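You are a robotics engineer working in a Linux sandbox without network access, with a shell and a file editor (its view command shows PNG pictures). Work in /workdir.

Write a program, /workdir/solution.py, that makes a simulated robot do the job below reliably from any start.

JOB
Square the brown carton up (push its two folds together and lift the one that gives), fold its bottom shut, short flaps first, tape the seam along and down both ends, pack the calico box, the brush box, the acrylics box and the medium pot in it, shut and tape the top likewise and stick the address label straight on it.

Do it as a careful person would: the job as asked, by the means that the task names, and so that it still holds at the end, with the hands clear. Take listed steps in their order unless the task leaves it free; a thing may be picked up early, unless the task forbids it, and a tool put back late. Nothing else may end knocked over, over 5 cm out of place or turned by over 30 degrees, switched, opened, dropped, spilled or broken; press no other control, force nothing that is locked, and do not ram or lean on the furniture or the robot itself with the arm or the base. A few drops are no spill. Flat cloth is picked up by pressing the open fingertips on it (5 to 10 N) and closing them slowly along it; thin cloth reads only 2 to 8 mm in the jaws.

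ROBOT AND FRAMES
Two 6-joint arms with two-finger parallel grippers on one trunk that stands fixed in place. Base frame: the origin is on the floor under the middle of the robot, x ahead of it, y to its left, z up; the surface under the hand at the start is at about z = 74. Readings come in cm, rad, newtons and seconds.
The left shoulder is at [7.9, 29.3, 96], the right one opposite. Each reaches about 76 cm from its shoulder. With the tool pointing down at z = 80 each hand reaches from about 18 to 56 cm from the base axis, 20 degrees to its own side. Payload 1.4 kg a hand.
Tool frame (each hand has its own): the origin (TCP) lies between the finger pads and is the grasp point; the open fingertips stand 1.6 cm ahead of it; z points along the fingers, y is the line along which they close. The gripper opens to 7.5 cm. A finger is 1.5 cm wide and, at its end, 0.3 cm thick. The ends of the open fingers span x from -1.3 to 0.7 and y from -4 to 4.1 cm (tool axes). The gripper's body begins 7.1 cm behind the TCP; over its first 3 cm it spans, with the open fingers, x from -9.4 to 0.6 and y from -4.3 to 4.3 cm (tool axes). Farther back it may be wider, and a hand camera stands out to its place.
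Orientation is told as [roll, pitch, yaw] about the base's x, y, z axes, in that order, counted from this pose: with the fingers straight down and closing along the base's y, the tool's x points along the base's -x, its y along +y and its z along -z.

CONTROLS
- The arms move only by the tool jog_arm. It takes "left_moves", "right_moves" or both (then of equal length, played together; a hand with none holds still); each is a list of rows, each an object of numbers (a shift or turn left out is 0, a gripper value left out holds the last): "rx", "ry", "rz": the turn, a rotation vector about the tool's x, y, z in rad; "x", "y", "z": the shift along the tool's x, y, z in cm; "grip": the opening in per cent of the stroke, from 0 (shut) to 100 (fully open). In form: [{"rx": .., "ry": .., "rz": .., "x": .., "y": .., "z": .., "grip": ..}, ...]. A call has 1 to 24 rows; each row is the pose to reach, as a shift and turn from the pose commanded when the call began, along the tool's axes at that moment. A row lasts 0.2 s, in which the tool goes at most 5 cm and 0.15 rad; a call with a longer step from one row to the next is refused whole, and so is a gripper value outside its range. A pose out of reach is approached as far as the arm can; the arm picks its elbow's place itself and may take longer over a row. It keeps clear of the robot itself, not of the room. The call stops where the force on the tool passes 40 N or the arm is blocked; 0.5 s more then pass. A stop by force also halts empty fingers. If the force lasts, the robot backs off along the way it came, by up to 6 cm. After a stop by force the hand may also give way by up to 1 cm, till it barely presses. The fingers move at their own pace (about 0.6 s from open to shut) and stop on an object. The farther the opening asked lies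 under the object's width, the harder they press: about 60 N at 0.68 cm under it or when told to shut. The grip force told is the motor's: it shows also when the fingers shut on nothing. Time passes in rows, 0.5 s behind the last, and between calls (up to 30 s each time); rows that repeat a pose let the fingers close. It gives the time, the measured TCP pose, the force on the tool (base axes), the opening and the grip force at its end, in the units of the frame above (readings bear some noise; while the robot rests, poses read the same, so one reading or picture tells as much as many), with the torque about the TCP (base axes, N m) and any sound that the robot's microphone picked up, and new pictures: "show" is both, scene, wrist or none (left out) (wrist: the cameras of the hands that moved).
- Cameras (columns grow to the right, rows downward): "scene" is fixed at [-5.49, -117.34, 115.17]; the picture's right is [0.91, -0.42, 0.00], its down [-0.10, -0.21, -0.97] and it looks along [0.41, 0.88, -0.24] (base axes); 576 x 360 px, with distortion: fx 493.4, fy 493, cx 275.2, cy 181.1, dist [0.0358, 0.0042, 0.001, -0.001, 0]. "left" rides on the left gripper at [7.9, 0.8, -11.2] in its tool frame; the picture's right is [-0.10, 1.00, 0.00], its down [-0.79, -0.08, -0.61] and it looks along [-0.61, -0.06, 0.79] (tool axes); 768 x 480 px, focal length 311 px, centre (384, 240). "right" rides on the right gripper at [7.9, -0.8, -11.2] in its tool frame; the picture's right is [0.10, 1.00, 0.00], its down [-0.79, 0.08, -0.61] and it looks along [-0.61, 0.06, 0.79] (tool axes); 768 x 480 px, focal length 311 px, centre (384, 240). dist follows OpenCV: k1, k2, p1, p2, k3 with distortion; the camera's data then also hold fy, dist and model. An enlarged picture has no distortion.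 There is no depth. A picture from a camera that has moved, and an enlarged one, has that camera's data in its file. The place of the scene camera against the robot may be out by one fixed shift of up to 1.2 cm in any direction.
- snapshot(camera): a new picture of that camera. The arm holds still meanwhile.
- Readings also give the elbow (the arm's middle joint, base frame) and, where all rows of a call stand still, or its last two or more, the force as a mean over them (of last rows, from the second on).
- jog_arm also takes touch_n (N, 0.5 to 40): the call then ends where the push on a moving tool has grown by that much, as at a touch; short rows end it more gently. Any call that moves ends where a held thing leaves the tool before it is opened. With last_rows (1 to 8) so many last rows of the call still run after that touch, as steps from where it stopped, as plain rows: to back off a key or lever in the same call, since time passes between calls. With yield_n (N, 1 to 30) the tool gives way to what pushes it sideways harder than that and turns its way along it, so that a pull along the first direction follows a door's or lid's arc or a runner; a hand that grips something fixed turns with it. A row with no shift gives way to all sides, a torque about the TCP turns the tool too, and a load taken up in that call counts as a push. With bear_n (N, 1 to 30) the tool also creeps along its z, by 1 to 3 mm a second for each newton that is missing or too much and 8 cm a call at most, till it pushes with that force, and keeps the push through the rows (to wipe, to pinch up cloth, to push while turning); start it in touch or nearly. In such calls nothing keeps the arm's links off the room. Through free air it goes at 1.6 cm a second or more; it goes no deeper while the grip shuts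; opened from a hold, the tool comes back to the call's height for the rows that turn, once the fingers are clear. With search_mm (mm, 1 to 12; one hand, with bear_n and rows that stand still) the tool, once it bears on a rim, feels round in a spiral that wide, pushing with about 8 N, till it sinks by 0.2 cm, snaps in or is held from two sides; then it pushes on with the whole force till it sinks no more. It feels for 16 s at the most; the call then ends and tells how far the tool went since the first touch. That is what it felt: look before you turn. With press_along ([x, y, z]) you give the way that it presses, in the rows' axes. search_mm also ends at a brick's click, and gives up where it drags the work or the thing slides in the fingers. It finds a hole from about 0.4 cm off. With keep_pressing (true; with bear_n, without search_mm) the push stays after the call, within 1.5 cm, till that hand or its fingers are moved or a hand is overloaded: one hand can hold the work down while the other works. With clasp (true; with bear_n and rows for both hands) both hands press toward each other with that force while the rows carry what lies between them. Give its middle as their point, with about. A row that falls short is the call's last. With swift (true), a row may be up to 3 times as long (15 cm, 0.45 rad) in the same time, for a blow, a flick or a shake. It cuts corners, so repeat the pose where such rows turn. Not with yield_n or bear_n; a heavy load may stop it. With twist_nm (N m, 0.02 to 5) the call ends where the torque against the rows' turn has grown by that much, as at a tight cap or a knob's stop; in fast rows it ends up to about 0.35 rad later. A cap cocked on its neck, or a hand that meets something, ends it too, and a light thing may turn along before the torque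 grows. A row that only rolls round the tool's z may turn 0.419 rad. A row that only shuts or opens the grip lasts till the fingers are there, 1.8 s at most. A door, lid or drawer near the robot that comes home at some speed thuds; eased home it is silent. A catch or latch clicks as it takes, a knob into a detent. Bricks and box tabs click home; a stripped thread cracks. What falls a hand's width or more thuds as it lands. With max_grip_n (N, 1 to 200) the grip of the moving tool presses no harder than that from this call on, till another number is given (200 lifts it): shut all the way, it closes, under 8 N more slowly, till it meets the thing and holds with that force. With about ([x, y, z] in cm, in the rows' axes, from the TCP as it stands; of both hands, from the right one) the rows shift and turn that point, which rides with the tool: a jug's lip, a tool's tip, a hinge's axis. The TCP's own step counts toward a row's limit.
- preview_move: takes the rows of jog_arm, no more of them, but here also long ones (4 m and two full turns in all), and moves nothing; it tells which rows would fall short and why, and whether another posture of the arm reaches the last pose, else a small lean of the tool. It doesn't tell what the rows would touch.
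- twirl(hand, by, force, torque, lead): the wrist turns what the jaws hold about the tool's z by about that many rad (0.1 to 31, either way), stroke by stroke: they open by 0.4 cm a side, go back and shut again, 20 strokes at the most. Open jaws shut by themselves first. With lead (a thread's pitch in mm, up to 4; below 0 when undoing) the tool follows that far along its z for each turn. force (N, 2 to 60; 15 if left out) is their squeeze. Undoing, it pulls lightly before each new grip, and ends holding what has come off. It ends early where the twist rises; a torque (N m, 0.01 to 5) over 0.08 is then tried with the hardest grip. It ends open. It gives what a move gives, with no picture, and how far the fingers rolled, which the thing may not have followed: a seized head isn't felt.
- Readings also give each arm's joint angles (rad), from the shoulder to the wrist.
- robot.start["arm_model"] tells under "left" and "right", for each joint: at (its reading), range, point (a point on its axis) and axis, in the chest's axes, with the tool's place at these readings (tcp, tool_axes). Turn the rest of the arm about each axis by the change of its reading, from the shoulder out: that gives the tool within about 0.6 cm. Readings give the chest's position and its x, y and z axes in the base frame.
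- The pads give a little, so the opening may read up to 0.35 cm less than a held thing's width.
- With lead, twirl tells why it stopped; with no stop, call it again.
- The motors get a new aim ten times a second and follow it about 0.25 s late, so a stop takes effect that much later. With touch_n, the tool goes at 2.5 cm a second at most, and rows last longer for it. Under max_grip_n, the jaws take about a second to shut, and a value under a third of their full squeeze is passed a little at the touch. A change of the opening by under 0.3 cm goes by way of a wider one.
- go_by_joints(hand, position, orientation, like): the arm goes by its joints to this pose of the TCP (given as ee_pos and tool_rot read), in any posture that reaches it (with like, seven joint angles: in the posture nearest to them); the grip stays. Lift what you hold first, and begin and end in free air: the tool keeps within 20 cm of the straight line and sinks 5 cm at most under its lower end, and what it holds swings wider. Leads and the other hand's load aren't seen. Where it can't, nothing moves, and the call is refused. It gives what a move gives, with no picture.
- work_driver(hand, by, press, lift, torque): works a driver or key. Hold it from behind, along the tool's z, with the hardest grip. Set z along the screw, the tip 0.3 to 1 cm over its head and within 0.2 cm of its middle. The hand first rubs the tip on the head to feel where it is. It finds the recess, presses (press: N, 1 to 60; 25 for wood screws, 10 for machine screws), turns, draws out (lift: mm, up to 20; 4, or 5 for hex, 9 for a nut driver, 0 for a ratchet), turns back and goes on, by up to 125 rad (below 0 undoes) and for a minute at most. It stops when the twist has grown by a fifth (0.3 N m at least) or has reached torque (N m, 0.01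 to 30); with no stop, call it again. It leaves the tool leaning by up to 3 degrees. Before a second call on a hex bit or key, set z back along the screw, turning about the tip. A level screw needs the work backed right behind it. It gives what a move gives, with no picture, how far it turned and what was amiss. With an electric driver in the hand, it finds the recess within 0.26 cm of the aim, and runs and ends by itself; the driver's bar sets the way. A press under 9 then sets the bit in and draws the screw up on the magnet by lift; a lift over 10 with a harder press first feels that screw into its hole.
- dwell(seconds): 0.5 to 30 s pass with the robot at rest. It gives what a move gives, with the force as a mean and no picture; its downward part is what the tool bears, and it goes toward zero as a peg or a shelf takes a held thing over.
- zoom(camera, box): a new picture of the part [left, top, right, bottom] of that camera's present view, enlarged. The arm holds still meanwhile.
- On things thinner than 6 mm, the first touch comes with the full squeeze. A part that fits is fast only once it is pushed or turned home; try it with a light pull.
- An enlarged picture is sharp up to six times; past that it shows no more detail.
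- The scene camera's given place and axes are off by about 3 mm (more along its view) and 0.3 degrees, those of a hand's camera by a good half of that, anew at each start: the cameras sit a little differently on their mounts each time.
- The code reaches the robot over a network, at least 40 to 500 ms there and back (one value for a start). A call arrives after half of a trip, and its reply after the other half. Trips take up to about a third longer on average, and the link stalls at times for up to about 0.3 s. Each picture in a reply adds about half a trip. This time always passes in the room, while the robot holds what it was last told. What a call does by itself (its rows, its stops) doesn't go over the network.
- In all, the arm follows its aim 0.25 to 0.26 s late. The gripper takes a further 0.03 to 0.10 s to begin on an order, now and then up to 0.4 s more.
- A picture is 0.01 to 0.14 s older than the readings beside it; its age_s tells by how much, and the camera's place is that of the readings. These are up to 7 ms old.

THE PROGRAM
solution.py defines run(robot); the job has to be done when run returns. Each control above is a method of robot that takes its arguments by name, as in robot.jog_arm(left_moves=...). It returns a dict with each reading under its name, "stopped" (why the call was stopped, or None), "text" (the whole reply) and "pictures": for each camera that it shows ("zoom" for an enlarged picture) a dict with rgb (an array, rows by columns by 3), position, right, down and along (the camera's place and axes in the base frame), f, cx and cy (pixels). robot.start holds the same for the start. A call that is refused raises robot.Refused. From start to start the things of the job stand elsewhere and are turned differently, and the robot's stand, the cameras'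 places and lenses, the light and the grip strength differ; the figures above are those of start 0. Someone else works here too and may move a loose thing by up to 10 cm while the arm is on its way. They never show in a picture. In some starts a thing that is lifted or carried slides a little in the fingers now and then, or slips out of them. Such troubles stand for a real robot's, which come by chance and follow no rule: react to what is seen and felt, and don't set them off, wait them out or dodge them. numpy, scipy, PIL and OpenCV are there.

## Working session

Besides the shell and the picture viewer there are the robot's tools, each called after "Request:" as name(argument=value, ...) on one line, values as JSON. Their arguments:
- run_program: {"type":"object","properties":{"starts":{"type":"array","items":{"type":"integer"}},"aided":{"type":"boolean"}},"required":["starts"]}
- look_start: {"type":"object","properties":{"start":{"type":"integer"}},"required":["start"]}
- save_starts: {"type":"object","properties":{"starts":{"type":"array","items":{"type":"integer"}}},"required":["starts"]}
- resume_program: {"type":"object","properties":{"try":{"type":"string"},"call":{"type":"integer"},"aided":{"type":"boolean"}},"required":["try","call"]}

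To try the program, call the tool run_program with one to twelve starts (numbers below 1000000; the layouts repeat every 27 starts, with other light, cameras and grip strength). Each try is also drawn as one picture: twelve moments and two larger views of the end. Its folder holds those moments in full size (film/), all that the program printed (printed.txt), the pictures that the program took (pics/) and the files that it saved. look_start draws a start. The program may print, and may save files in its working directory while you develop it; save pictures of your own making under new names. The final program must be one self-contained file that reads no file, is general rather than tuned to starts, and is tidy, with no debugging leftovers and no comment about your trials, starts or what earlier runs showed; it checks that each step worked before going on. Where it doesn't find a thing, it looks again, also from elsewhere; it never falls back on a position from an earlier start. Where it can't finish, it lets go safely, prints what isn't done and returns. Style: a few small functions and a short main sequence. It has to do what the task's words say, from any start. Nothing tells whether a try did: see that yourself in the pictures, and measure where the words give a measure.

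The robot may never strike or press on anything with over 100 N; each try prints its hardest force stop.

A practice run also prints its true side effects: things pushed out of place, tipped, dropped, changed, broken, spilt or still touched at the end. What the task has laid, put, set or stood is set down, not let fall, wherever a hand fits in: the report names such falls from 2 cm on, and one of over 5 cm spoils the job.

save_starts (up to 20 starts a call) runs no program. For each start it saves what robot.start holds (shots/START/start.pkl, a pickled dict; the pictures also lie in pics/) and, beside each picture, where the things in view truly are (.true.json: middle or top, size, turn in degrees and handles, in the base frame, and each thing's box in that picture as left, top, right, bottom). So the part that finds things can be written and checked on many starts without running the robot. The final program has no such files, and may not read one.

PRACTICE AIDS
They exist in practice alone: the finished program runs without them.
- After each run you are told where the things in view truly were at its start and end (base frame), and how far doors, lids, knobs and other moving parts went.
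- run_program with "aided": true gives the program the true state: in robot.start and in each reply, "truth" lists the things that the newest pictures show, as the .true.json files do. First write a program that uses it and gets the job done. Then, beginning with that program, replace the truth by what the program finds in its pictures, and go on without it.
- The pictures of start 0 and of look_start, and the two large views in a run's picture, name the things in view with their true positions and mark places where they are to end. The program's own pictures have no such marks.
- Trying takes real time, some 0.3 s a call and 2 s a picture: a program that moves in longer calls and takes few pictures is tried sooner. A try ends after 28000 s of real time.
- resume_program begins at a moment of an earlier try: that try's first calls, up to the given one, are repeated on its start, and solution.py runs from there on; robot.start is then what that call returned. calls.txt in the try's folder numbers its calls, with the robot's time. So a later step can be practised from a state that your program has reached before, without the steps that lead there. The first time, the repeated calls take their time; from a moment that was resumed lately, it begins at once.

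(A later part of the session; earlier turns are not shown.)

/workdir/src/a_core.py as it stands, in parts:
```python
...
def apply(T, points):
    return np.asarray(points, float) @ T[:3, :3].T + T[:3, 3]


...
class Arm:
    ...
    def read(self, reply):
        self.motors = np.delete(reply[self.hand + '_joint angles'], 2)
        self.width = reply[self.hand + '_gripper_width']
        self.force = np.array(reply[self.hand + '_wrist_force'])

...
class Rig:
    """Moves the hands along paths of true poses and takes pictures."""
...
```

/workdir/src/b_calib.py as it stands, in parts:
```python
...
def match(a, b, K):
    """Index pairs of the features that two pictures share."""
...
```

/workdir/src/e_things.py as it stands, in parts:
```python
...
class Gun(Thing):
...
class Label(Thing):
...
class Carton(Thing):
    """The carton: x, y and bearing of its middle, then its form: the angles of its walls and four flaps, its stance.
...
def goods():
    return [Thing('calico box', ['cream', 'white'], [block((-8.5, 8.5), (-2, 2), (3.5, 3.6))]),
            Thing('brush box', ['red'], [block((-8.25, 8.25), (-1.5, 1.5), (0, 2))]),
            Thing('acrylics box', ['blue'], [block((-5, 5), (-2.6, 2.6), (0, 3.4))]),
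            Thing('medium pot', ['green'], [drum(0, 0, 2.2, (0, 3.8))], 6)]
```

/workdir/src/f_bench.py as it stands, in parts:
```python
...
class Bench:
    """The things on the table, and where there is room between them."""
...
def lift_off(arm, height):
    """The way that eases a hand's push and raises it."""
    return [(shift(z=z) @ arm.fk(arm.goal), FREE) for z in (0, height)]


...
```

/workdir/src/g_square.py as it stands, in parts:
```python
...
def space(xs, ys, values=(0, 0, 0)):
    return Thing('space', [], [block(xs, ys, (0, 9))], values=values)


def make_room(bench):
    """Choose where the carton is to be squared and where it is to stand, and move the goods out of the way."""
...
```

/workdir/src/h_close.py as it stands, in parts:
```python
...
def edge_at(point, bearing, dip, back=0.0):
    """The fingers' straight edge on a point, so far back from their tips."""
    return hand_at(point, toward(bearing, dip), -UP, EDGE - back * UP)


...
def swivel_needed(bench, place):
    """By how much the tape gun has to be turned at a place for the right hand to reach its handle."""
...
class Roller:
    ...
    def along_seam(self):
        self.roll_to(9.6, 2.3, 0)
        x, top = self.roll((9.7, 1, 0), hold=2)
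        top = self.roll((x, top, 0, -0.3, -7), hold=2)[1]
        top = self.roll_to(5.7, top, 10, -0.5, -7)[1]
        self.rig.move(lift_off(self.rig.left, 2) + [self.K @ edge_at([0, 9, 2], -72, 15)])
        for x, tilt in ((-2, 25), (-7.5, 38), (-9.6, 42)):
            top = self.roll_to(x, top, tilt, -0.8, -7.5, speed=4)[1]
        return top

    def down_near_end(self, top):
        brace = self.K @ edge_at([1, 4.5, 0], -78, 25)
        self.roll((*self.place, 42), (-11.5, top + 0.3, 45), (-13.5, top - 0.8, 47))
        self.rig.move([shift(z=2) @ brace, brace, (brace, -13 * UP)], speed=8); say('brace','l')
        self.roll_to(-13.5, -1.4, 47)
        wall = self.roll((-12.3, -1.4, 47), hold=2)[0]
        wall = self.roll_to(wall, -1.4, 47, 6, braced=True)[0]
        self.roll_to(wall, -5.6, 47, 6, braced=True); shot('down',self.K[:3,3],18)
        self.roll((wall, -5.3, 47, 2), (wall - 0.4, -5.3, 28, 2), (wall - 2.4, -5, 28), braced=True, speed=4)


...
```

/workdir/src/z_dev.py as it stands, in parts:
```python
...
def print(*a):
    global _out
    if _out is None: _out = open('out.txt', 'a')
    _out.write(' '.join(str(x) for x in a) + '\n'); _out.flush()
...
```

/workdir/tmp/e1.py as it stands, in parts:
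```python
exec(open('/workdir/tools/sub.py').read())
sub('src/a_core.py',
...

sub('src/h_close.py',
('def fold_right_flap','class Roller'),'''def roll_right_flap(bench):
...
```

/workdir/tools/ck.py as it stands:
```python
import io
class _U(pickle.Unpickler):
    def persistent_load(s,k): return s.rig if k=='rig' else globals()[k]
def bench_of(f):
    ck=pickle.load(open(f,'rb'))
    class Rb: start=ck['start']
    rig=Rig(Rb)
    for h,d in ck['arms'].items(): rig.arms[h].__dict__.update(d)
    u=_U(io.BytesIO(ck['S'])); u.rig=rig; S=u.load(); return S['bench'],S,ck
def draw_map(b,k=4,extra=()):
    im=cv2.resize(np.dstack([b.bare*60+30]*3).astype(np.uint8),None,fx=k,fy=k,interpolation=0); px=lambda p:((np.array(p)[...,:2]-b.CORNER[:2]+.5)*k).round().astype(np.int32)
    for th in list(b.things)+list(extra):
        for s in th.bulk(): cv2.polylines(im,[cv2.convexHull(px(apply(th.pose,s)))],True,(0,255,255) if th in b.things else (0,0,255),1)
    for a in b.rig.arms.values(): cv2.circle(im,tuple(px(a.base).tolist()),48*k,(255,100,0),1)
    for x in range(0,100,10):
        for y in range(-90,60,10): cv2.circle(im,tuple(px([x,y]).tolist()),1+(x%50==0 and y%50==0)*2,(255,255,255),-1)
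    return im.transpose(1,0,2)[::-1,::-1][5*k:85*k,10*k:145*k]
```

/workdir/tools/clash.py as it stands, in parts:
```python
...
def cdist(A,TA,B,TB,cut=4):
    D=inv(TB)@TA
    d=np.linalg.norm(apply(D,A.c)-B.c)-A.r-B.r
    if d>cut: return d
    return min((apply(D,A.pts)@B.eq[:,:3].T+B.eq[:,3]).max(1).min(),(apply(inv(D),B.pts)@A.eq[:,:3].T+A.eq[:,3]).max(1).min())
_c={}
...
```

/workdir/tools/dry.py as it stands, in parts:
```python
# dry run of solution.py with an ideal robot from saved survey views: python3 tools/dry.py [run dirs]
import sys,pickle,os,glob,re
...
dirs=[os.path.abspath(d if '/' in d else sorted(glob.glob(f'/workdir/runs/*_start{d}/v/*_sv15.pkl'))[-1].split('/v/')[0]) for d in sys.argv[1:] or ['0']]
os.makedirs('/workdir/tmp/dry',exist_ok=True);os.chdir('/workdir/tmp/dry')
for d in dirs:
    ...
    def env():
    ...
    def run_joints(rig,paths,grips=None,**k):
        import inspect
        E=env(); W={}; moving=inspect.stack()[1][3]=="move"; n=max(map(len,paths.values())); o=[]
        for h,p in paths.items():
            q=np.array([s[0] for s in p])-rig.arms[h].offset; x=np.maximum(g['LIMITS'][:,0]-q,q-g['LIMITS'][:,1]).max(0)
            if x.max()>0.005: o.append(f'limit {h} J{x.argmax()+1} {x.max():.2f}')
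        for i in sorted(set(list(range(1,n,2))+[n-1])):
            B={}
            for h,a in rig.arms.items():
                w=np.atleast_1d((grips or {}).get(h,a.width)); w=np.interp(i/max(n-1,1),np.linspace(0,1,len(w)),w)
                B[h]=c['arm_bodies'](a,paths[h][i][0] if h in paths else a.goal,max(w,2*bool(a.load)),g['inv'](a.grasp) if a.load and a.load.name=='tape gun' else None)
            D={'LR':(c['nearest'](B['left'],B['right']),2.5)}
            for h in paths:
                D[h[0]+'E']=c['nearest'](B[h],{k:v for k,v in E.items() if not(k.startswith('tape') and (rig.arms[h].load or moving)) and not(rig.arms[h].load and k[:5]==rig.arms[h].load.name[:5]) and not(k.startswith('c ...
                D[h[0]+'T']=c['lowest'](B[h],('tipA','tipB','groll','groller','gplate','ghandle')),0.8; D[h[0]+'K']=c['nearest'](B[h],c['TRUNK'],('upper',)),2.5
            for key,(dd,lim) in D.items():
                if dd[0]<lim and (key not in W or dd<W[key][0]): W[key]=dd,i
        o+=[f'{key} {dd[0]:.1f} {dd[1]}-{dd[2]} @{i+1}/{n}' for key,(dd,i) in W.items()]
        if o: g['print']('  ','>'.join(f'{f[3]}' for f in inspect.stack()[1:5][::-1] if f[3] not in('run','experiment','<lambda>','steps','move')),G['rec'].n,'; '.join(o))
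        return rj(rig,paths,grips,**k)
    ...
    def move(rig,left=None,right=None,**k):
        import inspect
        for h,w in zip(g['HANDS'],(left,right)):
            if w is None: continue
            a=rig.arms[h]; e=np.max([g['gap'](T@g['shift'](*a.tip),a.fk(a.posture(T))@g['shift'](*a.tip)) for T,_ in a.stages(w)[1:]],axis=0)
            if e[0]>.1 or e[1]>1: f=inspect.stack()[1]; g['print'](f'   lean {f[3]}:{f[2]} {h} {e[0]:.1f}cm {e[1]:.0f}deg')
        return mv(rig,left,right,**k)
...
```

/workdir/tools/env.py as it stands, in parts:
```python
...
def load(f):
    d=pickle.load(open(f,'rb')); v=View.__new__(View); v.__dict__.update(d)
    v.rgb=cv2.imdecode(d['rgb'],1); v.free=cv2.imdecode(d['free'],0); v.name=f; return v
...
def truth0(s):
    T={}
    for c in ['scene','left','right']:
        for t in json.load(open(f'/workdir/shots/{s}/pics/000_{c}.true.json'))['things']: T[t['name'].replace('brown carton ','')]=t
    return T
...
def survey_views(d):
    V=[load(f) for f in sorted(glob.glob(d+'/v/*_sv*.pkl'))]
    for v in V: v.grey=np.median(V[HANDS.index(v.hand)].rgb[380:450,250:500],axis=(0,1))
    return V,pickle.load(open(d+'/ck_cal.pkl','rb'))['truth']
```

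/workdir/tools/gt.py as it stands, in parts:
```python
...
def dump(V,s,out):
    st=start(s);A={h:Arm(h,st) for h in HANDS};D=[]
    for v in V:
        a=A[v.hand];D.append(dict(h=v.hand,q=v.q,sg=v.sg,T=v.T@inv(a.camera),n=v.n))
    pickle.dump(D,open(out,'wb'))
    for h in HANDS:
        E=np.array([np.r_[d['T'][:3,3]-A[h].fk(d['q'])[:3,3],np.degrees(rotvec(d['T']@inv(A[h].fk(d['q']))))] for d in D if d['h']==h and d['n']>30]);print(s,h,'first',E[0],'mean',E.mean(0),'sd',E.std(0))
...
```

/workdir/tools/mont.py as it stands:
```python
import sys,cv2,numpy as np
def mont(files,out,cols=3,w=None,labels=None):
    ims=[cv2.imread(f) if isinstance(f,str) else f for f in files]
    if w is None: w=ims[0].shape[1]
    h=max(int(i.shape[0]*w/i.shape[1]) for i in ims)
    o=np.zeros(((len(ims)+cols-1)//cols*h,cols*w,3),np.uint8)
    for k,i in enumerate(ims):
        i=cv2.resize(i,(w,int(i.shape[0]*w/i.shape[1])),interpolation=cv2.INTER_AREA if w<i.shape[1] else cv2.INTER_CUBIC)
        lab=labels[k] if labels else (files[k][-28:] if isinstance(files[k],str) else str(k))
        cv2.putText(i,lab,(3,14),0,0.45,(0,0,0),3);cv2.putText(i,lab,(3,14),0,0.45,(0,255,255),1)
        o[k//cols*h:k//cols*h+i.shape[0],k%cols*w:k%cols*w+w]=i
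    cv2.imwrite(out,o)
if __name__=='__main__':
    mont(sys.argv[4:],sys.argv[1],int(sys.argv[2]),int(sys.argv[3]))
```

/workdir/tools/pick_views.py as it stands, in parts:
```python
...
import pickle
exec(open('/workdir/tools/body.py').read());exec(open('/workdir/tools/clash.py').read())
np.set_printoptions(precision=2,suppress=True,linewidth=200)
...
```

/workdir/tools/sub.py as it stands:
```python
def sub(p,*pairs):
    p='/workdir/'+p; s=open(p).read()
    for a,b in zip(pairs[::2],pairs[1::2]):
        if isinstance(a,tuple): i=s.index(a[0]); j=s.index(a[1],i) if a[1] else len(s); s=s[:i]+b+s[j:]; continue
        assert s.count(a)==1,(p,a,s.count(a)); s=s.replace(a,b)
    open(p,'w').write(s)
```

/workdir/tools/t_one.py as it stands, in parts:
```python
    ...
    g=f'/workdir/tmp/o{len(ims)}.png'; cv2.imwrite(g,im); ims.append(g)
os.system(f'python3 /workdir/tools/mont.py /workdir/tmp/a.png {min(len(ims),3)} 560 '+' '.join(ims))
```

```bash
cd /workdir && cat > tmp/e2.py <<'E'
exec(open('/workdir/tools/sub.py').read())
sub('tools/clash.py',"    return min((apply(D,A.pts)","    d=min((apply(D,A.pts)","_c={}\n","""    if 0<d<cut+1:
        a,b=apply(D,A.P)-B.c,B.P-B.c; M=np.r_[np.c_[a.T,-b.T],[np.r_[np.ones(len(a)),np.zeros(len(b))]*1e3],[np.r_[np.zeros(len(a)),np.ones(len(b))]*1e3]]
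        d=nnls(M,np.array([0,0,0,1e3,1e3]),maxiter=500)[1]
    return d
from scipy.optimize import nnls
_c={}
""")
sub('src/h_close.py',"lift_off(self.rig.left, 2) + [self.K @ edge_at([0, 9, 2], -72, 15)]","lift_off(self.rig.left, 4) + [self.K @ edge_at([0, 9, 3], -68, 33)]",
"edge_at([1, 4.5, 0], -78, 25)","edge_at([1, 4.5, 0], -62, 37)")
sub('tools/dry.py',"if e[0]>.1 or e[1]>1:","if e[0]>.1 or e[1]>8:","B['right']),2.5)","B['right']),3.5)")
E
python3 tmp/e2.py && ./go end && cat > dryall <<'E'
#!/bin/bash
# ./dryall starts... : dry runs, two at a time, worst value per kind of message
cd /workdir; mkdir -p tmp/d; rm -f tmp/d/*
printf '%s\n' "$@" | xargs -P2 -I{} sh -c 'python3 tools/dry.py {} > tmp/d/{}.txt 2>&1'
python3 - <<'P'
import glob,re,collections
D=collections.defaultdict(dict)
for f in sorted(glob.glob('/workdir/tmp/d/*.txt'),key=lambda f:int(f.split('/')[-1][:-4])):
    s=f.split('/')[-1][:-4]
    for l in open(f):
        l=l.strip()
        if l.startswith(('##','style','end ')): continue
        m=re.match(r'lean (\w+):\d+ (\w+) ([\d.]+)cm (\d+)deg',l)
        if m: k=f'lean {m[1]} {m[2]}'; D[k][s]=min(D[k].get(s,(0,'')),(-int(m[4]),'' if m[3]=='0.0' else m[3]+'cm')); continue
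        m=re.match(r'([\w>]+) \d+ (.*)',l)
        if not m or l.startswith('at'): print(s,l); continue
        for p in m[2].split('; '):
            w=p.split()
            if w[0]=='limit': k,v=f'{m[1]} limit {w[1]} {w[2]}',(-float(w[3]),'')
            else: k,v=f"{m[1].replace('>travel>swing','>T').replace('persevere>','')} {w[0]}",(float(w[1]),w[2])
            D[k][s]=min(D[k].get(s,(9,'')),v)
for k,d in D.items():
    o=sorted(d.items(),key=lambda t:t[1]); print(k,f'n={len(d)}:',', '.join(f'{s}: {v[0]} {v[1]}' for s,v in o[:3]))
P
E
chmod +x dryall; time ./dryall 0 4 10 21 19 14
```

```text
07:27:50
4 Mishap: the label is out of reach.
4 at [344] stick_label>peel_label>label_grasp
4 EXC Abort() experiment:1823 > steps:1821 > persevere:1623 > note_mishap:1751
stick_label LR n=3: 14: 2.9 tipA-finA, 19: 2.9 tipA-finA, 0: 3.3 tipA-finA
square_up>set_walls>T lK n=4: 14: 0.6 motor-beam, 19: 0.6 motor-beam, 10: 0.7 motor-beam
square_up>set_walls lK n=4: 10: 1.0 motor-beam, 14: 1.1 motor-beam, 19: 1.1 motor-beam
lean fold_short_flaps right n=4: 4: -14 , 10: -14 , 14: -13 
fold_shut>fold_short_flaps LR n=4: 14: 2.4 finB-upper, 19: 2.4 finB-upper, 10: 2.8 finB-elbow
fold_shut>roll_right_flap LR n=4: 10: 1.6 j5-upper, 4: 1.8 j5-upper, 14: 1.9 body-upper
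lean roll_right_flap right n=4: 4: -11 , 10: -10 , 14: -10 
fold_shut>bar_long_flaps>T LR n=4: 4: 1.6 tipA-body, 10: 1.6 tipA-body, 14: 1.6 tipA-body
fold_shut>bar_long_flaps LR n=4: 4: 1.8 tipA-body, 10: 1.8 tipA-body, 14: 1.8 tipA-body
roll_to>roll LR n=4: 4: 2.9 tipA-groller, 10: 2.9 tipA-groller, 14: 2.9 tipA-groller
lean along_seam left n=4: 4: -11 , 14: -10 , 19: -10 
run_tape>along_seam LR n=4: 4: 2.9 tipA-groller, 10: 2.9 tipA-groller, 14: 2.9 tipA-groller
down_near_end>roll rK n=5: 14: -0.6 j5-trunk, 19: -0.6 j5-trunk, 4: 1.9 motor-trunk
roll_to>roll rK n=5: 14: -0.6 j5-trunk, 19: -0.6 j5-trunk, 4: 1.9 motor-trunk
stand_carton>set_on_stand>T lK n=4: 14: -0.0 motor-beam, 19: -0.0 motor-beam, 4: 2.0 j4-beam
look_at>visit>T LR n=1: 10: 1.2 j5-upper
square_up>set_walls>T LR n=1: 10: 2.6 j5-upper
square_up>set_walls LR n=1: 10: 2.8 j5-upper
take>visit>T LR n=1: 10: 2.8 finB-j5
slide_flat>touch_folds>T rK n=2: 14: -3.6 cam-beam, 19: -3.6 cam-beam
slide_flat>touch_folds rK n=2: 14: -3.9 cam-beam, 19: -3.9 cam-beam
square_up>slide_flat rK n=2: 14: -3.8 cam-beam, 19: -3.8 cam-beam
look_at>visit>T lK n=2: 14: 2.0 body-beam, 19: 2.0 body-beam
close_carton>run_tape>swing rK n=2: 14: -2.4 groll-beam, 19: -2.4 groll-beam
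stand_carton>set_on_stand lK n=2: 14: 1.1 motor-beam, 19: 1.1 motor-beam
stand_carton>set_on_stand lE n=2: 14: -0.1 cam-calic0, 19: -0.1 cam-calic0
fold_shut>crease_left_flap lK n=2: 14: 1.9 j4-beam, 19: 1.9 j4-beam
real	1m49.585s
user	3m33.144s
sys	0m1.615s
```

```bash
cd /workdir && cat > tools/benches.py <<'E'
# benches for all surveyed layouts (cached values)
exec(open('/workdir/tools/env.py').read()); exec(open('/workdir/tools/ck.py').read())
def bench_for(s):
    global survey
    d=sorted(glob.glob(f'/workdir/runs/*_start{s}/v/*_sv15.pkl'))[-1].split('/v/')[0]; ck=pickle.load(open(d+'/ck_cal.pkl','rb'))
    class Rb: start=ck['start']
    rig=Rig(Rb)
    for h,e in ck['arms'].items(): rig.arms[h].__dict__.update(e)
    c=f'/workdir/tmp/bench{s}.pkl'
    if not os.path.exists(c):
        survey=lambda rig:survey_views(d)[0]; b=Bench(rig); pickle.dump(([t.values for t in b.things],b.bare),open(c,'wb'))
    V,bare=pickle.load(open(c,'rb')); b=Bench.__new__(Bench); b.rig,b.carton,b.gun,b.label,b.goods=rig,Carton(),Gun(),Label(),goods(); b.things=[b.carton,b.gun,b.label]+b.goods; b.bare=bare
    for t,v in zip(b.things,V): t.values=v
    b.truth=ck['truth']; return b
ALL=sorted({int(f.split('_start')[1].split('/')[0]) for f in glob.glob('/workdir/runs/*/v/*_sv15.pkl')})
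E
cat > tmp/t1.py <<'E'
exec(open('/workdir/tools/benches.py').read())
ims=[]
for s in ALL:
    b=bench_for(s); g=b.goods; b.goods=[]; make_room(b); b.goods=g
    print(s,'carton',b.carton.values[:3].round(),'mat',b.mat,'stand',b.stand,'label',b.label.values.round(),'gun',b.gun.values.round(),swivel_needed(b,b.gun.values))
    if s in(4,10,14,19,21,1,6,17):
        im=np.ascontiguousarray(draw_map(b,3,[space((-22.5,19),(-12.3,12.3),b.mat),space((-11.3,11.3),(-7.8,7.8),b.stand)])); cv2.putText(im,str(s),(5,20),0,.7,(255,255,255),2); ims.append(im)
cv2.imwrite('/workdir/tmp/a.png',np.vstack([np.hstack(ims[:4]),np.hstack(ims[4:])]))
E
python3 tmp/t1.py
```

```text
0 carton [ 51. -23. -97.] mat [ 47.5 -23.5 -78. ] stand [ 45.7 -15.  -42. ] label [61. 11. -9.] gun [ 66. -48.   5.] 0
1 carton [ 54. -24. -78.] mat [ 47.5 -23.5 -78. ] stand [ 45.7 -15.  -42. ] label [46. 16. 33.] gun [ 59. -55.  16.] 0
2 carton [ 48. -12. -78.] mat [ 47.5 -20.5 -78. ] stand [ 45.7 -15.  -42. ] label [48. 24. 35.] gun [ 58. -49.  38.] 0
3 carton [ 47. -19. -77.] mat [ 47.5 -23.5 -78. ] stand [ 45.7 -15.  -42. ] label [55. 14. 16.] gun [ 58. -53.  19.] 0
4 carton [ 52. -29. -84.] mat [ 46. -22. -78.] stand [ 45.7 -15.  -42. ] label [61.  3. 33.] gun [ 68. -63.  13.] -23
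5 carton [ 47. -23. -98.] mat [ 47.5 -23.5 -84. ] stand [ 45.7 -15.  -42. ] label [55. 11. 13.] gun [ 59. -54.  12.] 0
6 carton [ 55. -28. -84.] mat [ 47.5 -23.5 -78. ] stand [ 45.7 -15.  -42. ] label [58. 16. 36.] gun [ 72. -55.  19.] -23
7 carton [ 52. -30. -79.] mat [ 46.  -23.5 -78. ] stand [ 45.7 -15.  -42. ] label [60.  8. 13.] gun [ 66. -57.   9.] 0
8 carton [ 50. -22. -93.] mat [ 47.5 -23.5 -78. ] stand [ 45.7 -15.  -42. ] label [56. 13.  8.] gun [ 64. -53.  23.] 0
9 carton [ 55. -26. -81.] mat [ 47.5 -23.5 -78. ] stand [ 45.7 -15.  -42. ] label [ 60.  12. -12.] gun [ 65. -56.  26.] -23
10 carton [ 51. -30. -79.] mat [ 44.5 -23.5 -78. ] stand [ 45.7 -15.  -42. ] label [60.  4. 20.] gun [ 70. -61.  34.] -47
11 carton [ 52. -30. -79.] mat [ 47.5 -23.5 -78. ] stand [ 45.7 -15.  -42. ] label [52. 11. 40.] gun [ 66. -58.  30.] -23
13 carton [ 51. -30. -78.] mat [ 47.5 -25.  -78. ] stand [ 45.7 -15.  -42. ] label [58.  9. 25.] gun [ 63. -60.  31.] -23
14 carton [ 52. -17. -69.] mat [ 47.5 -23.5 -78. ] stand [ 45.7 -15.  -42. ] label [53. 16. -4.] gun [ 64. -54.  39.] -31
15 carton [ 50. -14. -78.] mat [ 44.5 -17.5 -78. ] stand [ 45.7 -15.  -42. ] label [57. 22. 13.] gun [ 64. -41.  33.] 0
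17 carton [  53.  -27. -100.] mat [ 47.5 -25.  -84. ] stand [ 45.7 -15.  -42. ] label [55. 10. 30.] gun [ 69. -54.  21.] 0
18 carton [ 52. -19. -82.] mat [ 47.5 -23.5 -78. ] stand [ 45.7 -15.  -42. ] label [60. 23. 33.] gun [ 65. -49.  12.] 0
19 carton [  30.  -26. -130.] mat [  38.5  -17.5 -102. ] stand [ 42.7 -15.  -42. ] label [ 65.  -2. -50.] gun [ 20. -52. -27.] 0
20 carton [ 53. -30. -74.] mat [ 44.5 -23.5 -78. ] stand [ 45.7 -15.  -42. ] label [59.  4. 16.] gun [ 65. -60.  28.] -31
21 carton [  54.  -33. -102.] mat [ 46.  -26.5 -78. ] stand [ 45.7 -15.  -42. ] label [58.  7. 14.] gun [ 66. -60.  15.] 0
23 carton [ 44. -24. -91.] mat [ 47.5 -23.5 -78. ] stand [ 45.7 -15.  -42. ] label [52. 16. 18.] gun [ 59. -52.  23.] 0
26 carton [ 52. -23. -54.] mat [ 47.5 -23.5 -84. ] stand [ 45.7 -15.  -42. ] label [55. 10. 31.] gun [ 61. -54.  16.] 0
```

View /workdir/tmp/a.png

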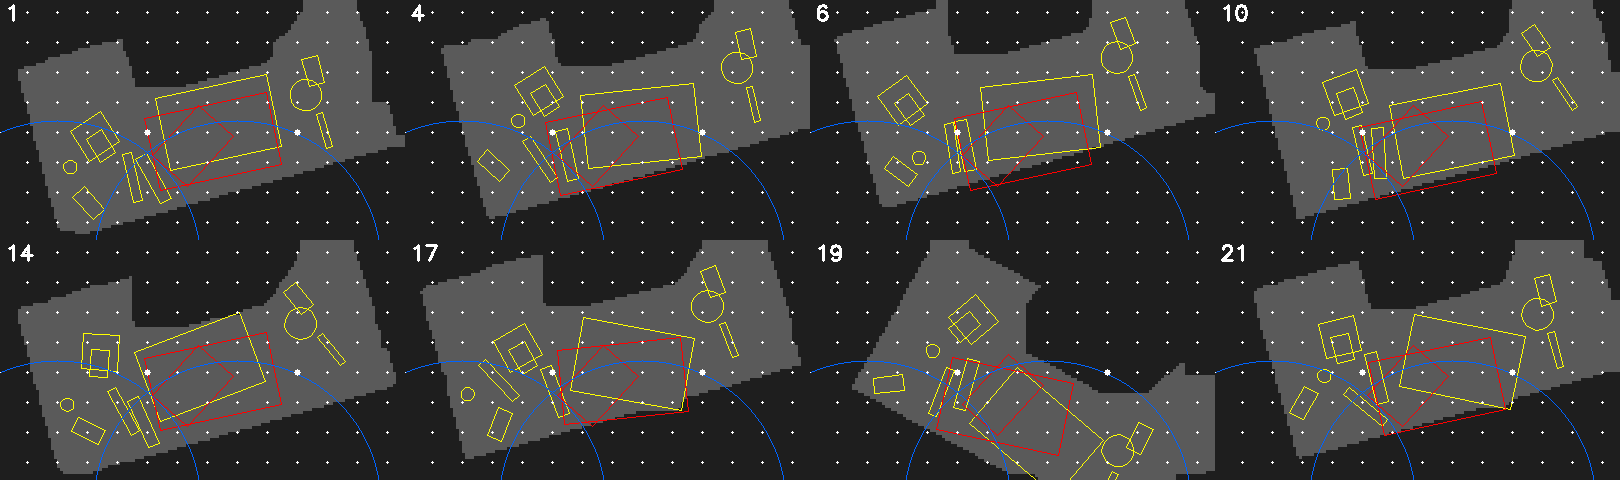

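```bash
cd /workdir && sed -i "s#os.makedirs('/workdir/tmp/dry',exist_ok=True);os.chdir('/workdir/tmp/dry')#_d='/workdir/tmp/dry/'+'_'.join(sys.argv[1:]).replace('/','');os.makedirs(_d,exist_ok=True);os.chdir(_d)#" tools/dry.py && python3 - <<'E'
exec(open('/workdir/tools/env.py').read())
for s in (12,16,22,24,25):
    T=truth0(s); print(s,[(k[:9],T[k]['centre'][:2],T[k]['yaw']) for k in('brown carton','red tape gun','address label') if k in T])
E
./go end
```

```text
12 [('brown car', [47.9, -5.0], -74.0), ('address l', [56.1, 21.8], -74.0)]
16 [('brown car', [47.9, -12.0], -74.0), ('address l', [53.3, 22.9], -71.0)]
22 [('brown car', [47.9, -12.0], -74.0), ('address l', [56.1, 14.8], -74.0)]
24 [('brown car', [53.8, -16.2], -85.0), ('address l', [54.6, 11.4], -97.0)]
25 [('brown car', [48.7, -12.6], -87.0), ('address l', [53.1, 14.5], -98.0)]
07:33:05
```

Request:
run_program(starts=[10,1], aided=true)

```text
start 10: the program ran to its end; ended at 379 s after 172 calls; force stops 0; side effects: none; picture: runs/076_start10/film.png
truly, at the start (base frame, cm): brown carton middle [49.7, -22.2, 74.2], turned -78.0 degrees; calico box middle [43.6, -5.1, 75.8], turned 3.0 degrees; brown carton inside top [45.6, -23.0, 81.8], turned -78.0 degrees; brush box middle [44.4, 0.4, 75.0], turned 13.0 degrees; acrylics box middle [33.1, 7.5, 75.7], turned 5.0 degrees; medium pot middle [53.3, 13.7, 75.9], turned 61.0 degrees; address label middle [60.4, 4.8, 81.5], turned -70.0 degrees; brown carton left bottom flap middle [41.0, -20.4, 74.8], turned to 0.0 degrees (shut 90.0, open 0.0); brown carton front bottom flap middle [41.3, -23.9, 74.2], turned to 0.0 degrees (shut 90.0, open 0.0); brown carton left wall middle [49.0, -18.7, 74.8], turned to 2.0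 degrees (shut 90.0, open 0.0); brown carton back bottom flap middle [44.3, -38.6, 75.1], turned to 0.0 degrees (shut 90.0, open 0.0); brown carton right bottom flap middle [45.4, -42.0, 74.4], turned to -0.0 degrees (shut 90.0, open 0.0); brown carton left top flap middle [57.1, -17.1, 74.8], turned to 0.0 degrees (shut 90.0, open 0.0); brown carton back wall middle [52.7, -36.9, 75.1], turned to 178.0 degrees (shut 90.0, open 0.0); brown carton front top flap middle [58.2, -20.4, 74.2], turned to 0.0 degrees (shut 90.0, open 0.0); label feeder middle [64.0, 6.1, 77.7], turned -70.0 degrees
truly, at the end (base frame, cm): brown carton middle [43.3, -15.8, 74.2], turned -82.0 degrees; calico box middle [41.8, 11.6, 75.8], turned -27.0 degrees; brown carton inside top [39.2, -16.5, 81.8], turned -82.0 degrees; brush box middle [38.5, 22.8, 75.5], turned -18.0 degrees; acrylics box middle [30.9, 16.1, 75.7], turned 56.0 degrees; medium pot middle [53.3, 13.7, 75.9], turned 61.0 degrees; address label middle [60.4, 4.8, 81.5], turned -70.0 degrees; brown carton left bottom flap middle [34.5, -12.3, 78.6], turned to 0.0 degrees (shut 90.0, open 0.0); brown carton front bottom flap middle [34.8, -17.1, 74.2], turned to 0.2 degrees (shut 90.0, open 0.0); brown carton right wall middle [45.9, -33.0, 78.3], turned to 33.2 degrees (shut 90.0, open 0.0); brown carton right bottom flap middle [37.8, -34.2, 78.3], turned to -0.0 degrees (shut 90.0, open 0.0); brown carton back wall middle [45.2, -28.2, 82.8], turned to 146.8 degrees (shut 90.0, open 0.0); brown carton back bottom flap middle [36.7, -29.5, 82.8], turned to 0.0 degrees (shut 90.0, open 0.0); brown carton right top flap middle [54.1, -31.8, 78.3], turned to -0.0 degrees (shut 90.0, open 0.0); brown carton left wall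 middle [42.6, -11.1, 78.6], turned to 33.2 degrees (shut 90.0, open 0.0); brown carton back top flap middle [53.7, -27.0, 82.8], turned to 0.0 degrees (shut 90.0, open 0.0)
truly, parts that move: brown carton left bottom flap turns from 90 (shut) to 0 (open) degrees: 0 at the start, 0 to 0 on the way, 0 at the end; brown carton front bottom flap turns from 90 (shut) to 0 (open) degrees: 0 at the start, 0 to 0.2 on the way, 0.2 at the end; brown carton left wall turns from 90 (shut) to 0 (open) degrees: 2 at the start, 2 to 51 on the way, 33.2 at the end; brown carton back bottom flap turns from 90 (shut) to 0 (open) degrees: 0 at the start, 0 to 0 on the way, 0 at the end; brown carton right bottom flap turns from 90 (shut) to 0 (open) degrees: -0 at the start, -0 to -0 on the way, -0 at the end; brown carton left top flap turns from 90 (shut) to 0 (open) degrees: 0 at the start, 0 to 0 on the way, 0 at the end; brown carton back wall turns from 90 (shut) to 0 (open) degrees: 178 at the start, 129.1 to 178 on the way, 146.8 at the end; brown carton front top flap turns from 90 (shut) to 0 (open) degrees: 0 at the start, 0 to 0 on the way, 0 at the end

start 1: the program ran to its end; ended at 215 s after 91 calls; force stops 2, the hardest at 40 N; side effects: none; picture: runs/076_start1/film.png
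truly, at the start (base frame, cm): brown carton middle [52.3, -15.9, 74.2], turned -78.0 degrees; calico box middle [35.0, -1.7, 75.8], turned 29.0 degrees; brown carton inside top [48.1, -16.8, 81.8], turned -78.0 degrees; brush box middle [35.4, 5.4, 75.0], turned 13.0 degrees; acrylics box middle [26.8, 19.9, 75.7], turned -138.0 degrees; medium pot middle [38.7, 26.0, 75.9], turned -125.0 degrees; address label middle [45.8, 15.9, 81.5], turned -57.0 degrees; brown carton left bottom flap middle [43.5, -14.2, 74.8], turned to 0.0 degrees (shut 90.0, open 0.0); brown carton front bottom flap middle [43.8, -17.7, 74.2], turned to 0.0 degrees (shut 90.0, open 0.0); brown carton left wall middle [51.5, -12.5, 74.8], turned to 2.0 degrees (shut 90.0, open 0.0); brown carton back bottom flap middle [47.0, -32.4, 75.1], turned to 0.0 degrees (shut 90.0, open 0.0); label feeder middle [49.0, 17.9, 77.7], turned -57.0 degrees; brown carton left top flap middle [59.6, -10.8, 74.8], turned to 0.0 degrees (shut 90.0, open 0.0); brown carton right bottom flap middle [48.1, -35.7, 74.4], turned to -0.0 degrees (shut 90.0, open 0.0); brown carton front top flap middle [60.7, -14.1, 74.2], turned to 0.0 degrees (shut 90.0, open 0.0); brown carton back wall middle [55.4, -30.6, 75.1], turned to 178.0 degrees (shut 90.0, open 0.0)
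truly, at the end (base frame, cm): brown carton middle [52.3, -15.9, 74.2], turned -78.0 degrees; calico box middle [28.7, 9.5, 75.8], turned 14.0 degrees; brown carton inside top [48.1, -16.8, 81.8], turned -78.0 degrees; brush box middle [35.4, 5.3, 75.0], turned 13.0 degrees; acrylics box middle [26.8, 19.9, 75.7], turned -138.0 degrees; medium pot middle [38.7, 26.0, 75.9], turned -125.0 degrees; address label middle [45.8, 15.9, 81.5], turned -57.0 degrees; brown carton right wall middle [56.2, -34.0, 74.4], turned to 2.0 degrees (shut 90.0, open 0.0); brown carton left wall middle [51.5, -12.5, 74.8], turned to 2.0 degrees (shut 90.0, open 0.0); brown carton right bottom flap middle [48.1, -35.7, 74.4], turned to -0.0 degrees (shut 90.0, open 0.0); brown carton left bottom flap middle [43.5, -14.2, 74.8], turned to 0.0 degrees (shut 90.0, open 0.0); red tape gun middle [59.7, -54.4, 76.9], turned 16.0 degrees; brown carton back wall middle [55.4, -30.6, 75.1], turned to 178.0 degrees (shut 90.0, open 0.0); brown carton back bottom flap middle [47.0, -32.4, 75.1], turned to 0.0 degrees (shut 90.0, open 0.0); brown carton left top flap middle [59.6, -10.8, 74.8], turned to 0.0 degrees (shut 90.0, open 0.0); brown carton front bottom flap middle [43.8, -17.7, 74.2], turned to 0.0 degrees (shut 90.0, open 0.0)
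truly, parts that move: brown carton left bottom flap turns from 90 (shut) to 0 (open) degrees: 0 at the start, 0 to 0 on the way, 0 at the end; brown carton front bottom flap turns from 90 (shut) to 0 (open) degrees: 0 at the start, 0 to 0 on the way, 0 at the end; brown carton left wall turns from 90 (shut) to 0 (open) degrees: 2 at the start, 2 to 2 on the way, 2 at the end; brown carton back bottom flap turns from 90 (shut) to 0 (open) degrees: 0 at the start, 0 to 0 on the way, 0 at the end; brown carton left top flap turns from 90 (shut) to 0 (open) degrees: 0 at the start, 0 to 0 on the way, 0 at the end; brown carton right bottom flap turns from 90 (shut) to 0 (open) degrees: -0 at the start, -0 to -0 on the way, -0 at the end; brown carton front top flap turns from 90 (shut) to 0 (open) degrees: 0 at the start, 0 to 0 on the way, 0 at the end; brown carton back wall turns from 90 (shut) to 0 (open) degrees: 178 at the start, 178 to 178 on the way, 178 at the end
```

```bash
cd /workdir && ./show 4 420 '*mishap*' | grep -v "heard: \(rip\|snap\)" | cut -c1-170
```

```text
07:40:22
## runs/076_start1
== checkpoint cal at call 21, 30 s, real 52
[24] find calico  s0.95 35.1,-1.6,28.1  err .1,.1,-.9 
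[26] find calico  s0.95 35.1,-1.3,29.1  err .1,.4,.1 
Mishap: the calico box is not in the fingers.
   at [31] make_room>carry>take>_check>check_load
[39] find carton  s0.96 53.6,-23.5,-77.8,2.2  err -.3,-.2,-.1,.2 
[42] find calico  s0.94 37.9,-1.5,29.9  err -.4,0,-.1 
[44] find calico  s0.95 38.2,-1.3,30.1  err -.1,.2,.1 
Mishap: the calico box is not in the fingers.
   at [49] make_room>carry>take>_check>check_load
[57] find carton  s0.96 53.7,-23.5,-77.9,2.3  err -.2,-.2,-.2,.3 
[60] find calico  s0.91 38.1,-1.8,29.3  err -.4,-.2,.3 
[62] find calico  s0.93 39.1,-1.1,28.3  err .6,.5,-.7 
[73] find calico  s0.94 28.3,9.3,13.6  err -.4,-.2,-.4 
== checkpoint room at call 73, 164 s, real 233
[75] find carton  s0.95 54.0,-23.1,-78.2,3.6  err .1,.1,-.6,1.6 
   [77] !! stopped in row 4 (right hand): the force on the tool passed its limit at 40 N (the readings are from after the stop); the commanded pose is now the measured on
Mishap: stopped in row 4 (right hand): the force on the tool passed its limit at 40 N (the readings are from after the stop); the commanded pose is now the measured one.
   at [77] square_up>slide_flat>touch_folds>move
[85] find carton  s0.97 53.5,-23.6,-78.0,2.1  err -.3,-.3,-.4,.1 
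[88] find carton  s0.95 53.5,-23.3,-78.0,2.6  err -.4,0,-.3,.6 
   [90] !! stopped in row 4 (right hand): the force on the tool passed its limit at 40 N (the readings are from after the stop); the commanded pose is now the measured on
Mishap: stopped in row 4 (right hand): the force on the tool passed its limit at 40 N (the readings are from after the stop); the commanded pose is now the measured one.
   at [90] square_up>slide_flat>touch_folds>move
EXC Abort() experiment:1823 > steps:1821 > persevere:1623 > note_mishap:1751
end 91 calls 215 s real 285 cpu 48
## runs/076_start10
== checkpoint cal at call 21, 38 s, real 49
[23] find calico  s0.92 43.0,-5.1,1.9  err -.6,0,-1.1 
[25] find calico  s0.95 43.7,-5.4,1.8  err .1,-.3,-1.2 
[36] find calico  s0.95 42.1,11.1,-29.1  err .3,-.5,-1.1 
[38] find brush   s0.91 44.4,1.3,4.6  err .2,-.7,-1.4 
[40] find brush   s0.89 44.2,1.7,4.3  err 0,-.3,-1.7 
[51] find brush   s0.63 39.4,23.0,-18.3  err .9,.2,-.3 
== checkpoint room at call 51, 117 s, real 145
[53] find carton  s0.94 50.9,-29.6,-78.3,1.4  err -.3,-.1,-.1,-.6 
   [56] !! stopped in row 11 (left hand): the arm was blocked (hand on something outside); the commanded pose is now the measured one
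Mishap: stopped in row 11 (left hand): the arm was blocked (hand on something outside); the commanded pose is now the measured one.
   at [56] square_up>slide_flat>move
[64] find carton  s0.83 43.6,-23.8,-81.4,2.8  err -.8,-.3,-.3,.8 
[67] find carton  s0.95 43.8,-23.4,-80.8,1.2  err -.6,.1,.4,-.8 
[71] 45 l d-.1,-.4,.0 F6,1,-12 r d-.9,-.1,.9 F-8,1,-8 | C-2.9,.7 y-0 W51
[75] find carton  s0.95 43.8,-22.0,-81.2,33.4   
   [76] !! left hand out of reach, approached as far as the arm can: row 23 (row 23: the arm would meet the robot's body; short by 2.7 cm and 0.0 rad)
   [79] !! left hand out of reach, approached as far as the arm can: row 1 (row 1: the arm would meet the robot's body; short by 1.7 cm and 0.0 rad)
   [82] !! left hand out of reach, approached as far as the arm can: row 1 (row 1: the arm would meet the robot's body; short by 1.7 cm and 0.017 rad)
   [85] !! left hand out of reach, approached as far as the arm can: row 1 (row 1: the arm would meet the robot's body; short by 1.3 cm and 0.017 rad)
   [88] !! left hand out of reach, approached as far as the arm can: row 1 (row 1: the arm would meet the robot's body; short by 1.6 cm and 0.017 rad)
   [91] !! left hand out of reach, approached as far as the arm can: row 1 (row 1: the arm would meet the robot's body; short by 1.5 cm and 0.017 rad)
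   [94] !! left hand out of reach, approached as far as the arm can: row 1 (row 1: the arm would meet the robot's body; short by 1.6 cm and 0.017 rad)
   [97] !! left hand out of reach, approached as far as the arm can: row 1 (row 1: the arm would meet the robot's body; short by 1.6 cm and 0.017 rad)
Mishap: out of reach, approached as far as the arm can: row 1 (row 1: the arm would meet the robot's body; short by 1.6 cm and 0.017 rad).
   at [99] square_up>set_walls>travel>swing
[107] find carton  s0.76 43.9,-22.1,-81.7,35.2  err -.4,-.1,-.2,2.0 
[109] find carton  s0.95 43.9,-22.1,-81.2,33.5  err -.4,-.1,.2,.3 
   [110] !! left hand out of reach, approached as far as the arm can: row 23 (row 23: the arm would meet the robot's body; short by 3.1 cm and 0.0 rad)
   [113] !! left hand out of reach, approached as far as the arm can: row 1 (row 1: the arm would meet the robot's body; short by 2.1 cm and 0.017 rad)
   [116] !! left hand out of reach, approached as far as the arm can: row 1 (row 1: the arm would meet the robot's body; short by 2.1 cm and 0.017 rad)
   [119] !! left hand out of reach, approached as far as the arm can: row 1 (row 1: the arm would meet the robot's body; short by 2.0 cm and 0.017 rad)
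   [122] !! left hand out of reach, approached as far as the arm can: row 1 (row 1: the arm would meet the robot's body; short by 2.1 cm and 0.017 rad)
   [125] !! left hand out of reach, approached as far as the arm can: row 1 (row 1: the arm would meet the robot's body; short by 2.2 cm and 0.017 rad)
   [128] !! left hand out of reach, approached as far as the arm can: row 1 (row 1: the arm would meet the robot's body; short by 2.1 cm and 0.017 rad)
   [131] !! left hand out of reach, approached as far as the arm can: row 1 (row 1: the arm would meet the robot's body; short by 2.2 cm and 0.017 rad)
Mishap: out of reach, approached as far as the arm can: row 1 (row 1: the arm would meet the robot's body; short by 2.2 cm and 0.017 rad).
   at [133] square_up>set_walls>travel>swing
   [135] !! left hand out of reach, approached as far as the arm can: row 5 (row 5: the arm would meet the robot's body; short by 0.6 cm and 0.0 rad)
[145] find carton  s0.82 44.0,-22.2,-81.4,35.3  err -.3,-.1,0,2.1 
[147] find carton  s0.94 44.1,-21.9,-81.3,33.8  err -.2,.2,.2,.6 
   [148] !! left hand out of reach, approached as far as the arm can: row 23 (row 23: the arm would meet the robot's body; short by 2.5 cm and 0.0 rad)
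   [151] !! left hand out of reach, approached as far as the arm can: row 1 (row 1: the arm would meet the robot's body; short by 1.8 cm and 0.0 rad)
   [154] !! left hand out of reach, approached as far as the arm can: row 1 (row 1: the arm would meet the robot's body; short by 1.9 cm and 0.017 rad)
   [157] !! left hand out of reach, approached as far as the arm can: row 1 (row 1: the arm would meet the robot's body; short by 2.0 cm and 0.017 rad)
   [160] !! left hand out of reach, approached as far as the arm can: row 1 (row 1: the arm would meet the robot's body; short by 1.7 cm and 0.017 rad)
   [163] !! left hand out of reach, approached as far as the arm can: row 1 (row 1: the arm would meet the robot's body; short by 2.1 cm and 0.017 rad)
   [166] !! left hand out of reach, approached as far as the arm can: row 1 (row 1: the arm would meet the robot's body; short by 1.7 cm and 0.017 rad)
   [169] !! left hand out of reach, approached as far as the arm can: row 1 (row 1: the arm would meet the robot's body; short by 1.8 cm and 0.017 rad)
Mishap: out of reach, approached as far as the arm can: row 1 (row 1: the arm would meet the robot's body; short by 1.8 cm and 0.017 rad).
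   at [171] square_up>set_walls>travel>swing
EXC Abort() experiment:1823 > steps:1821 > persevere:1623 > note_mishap:1751
end 172 calls 378 s real 395 cpu 52
```

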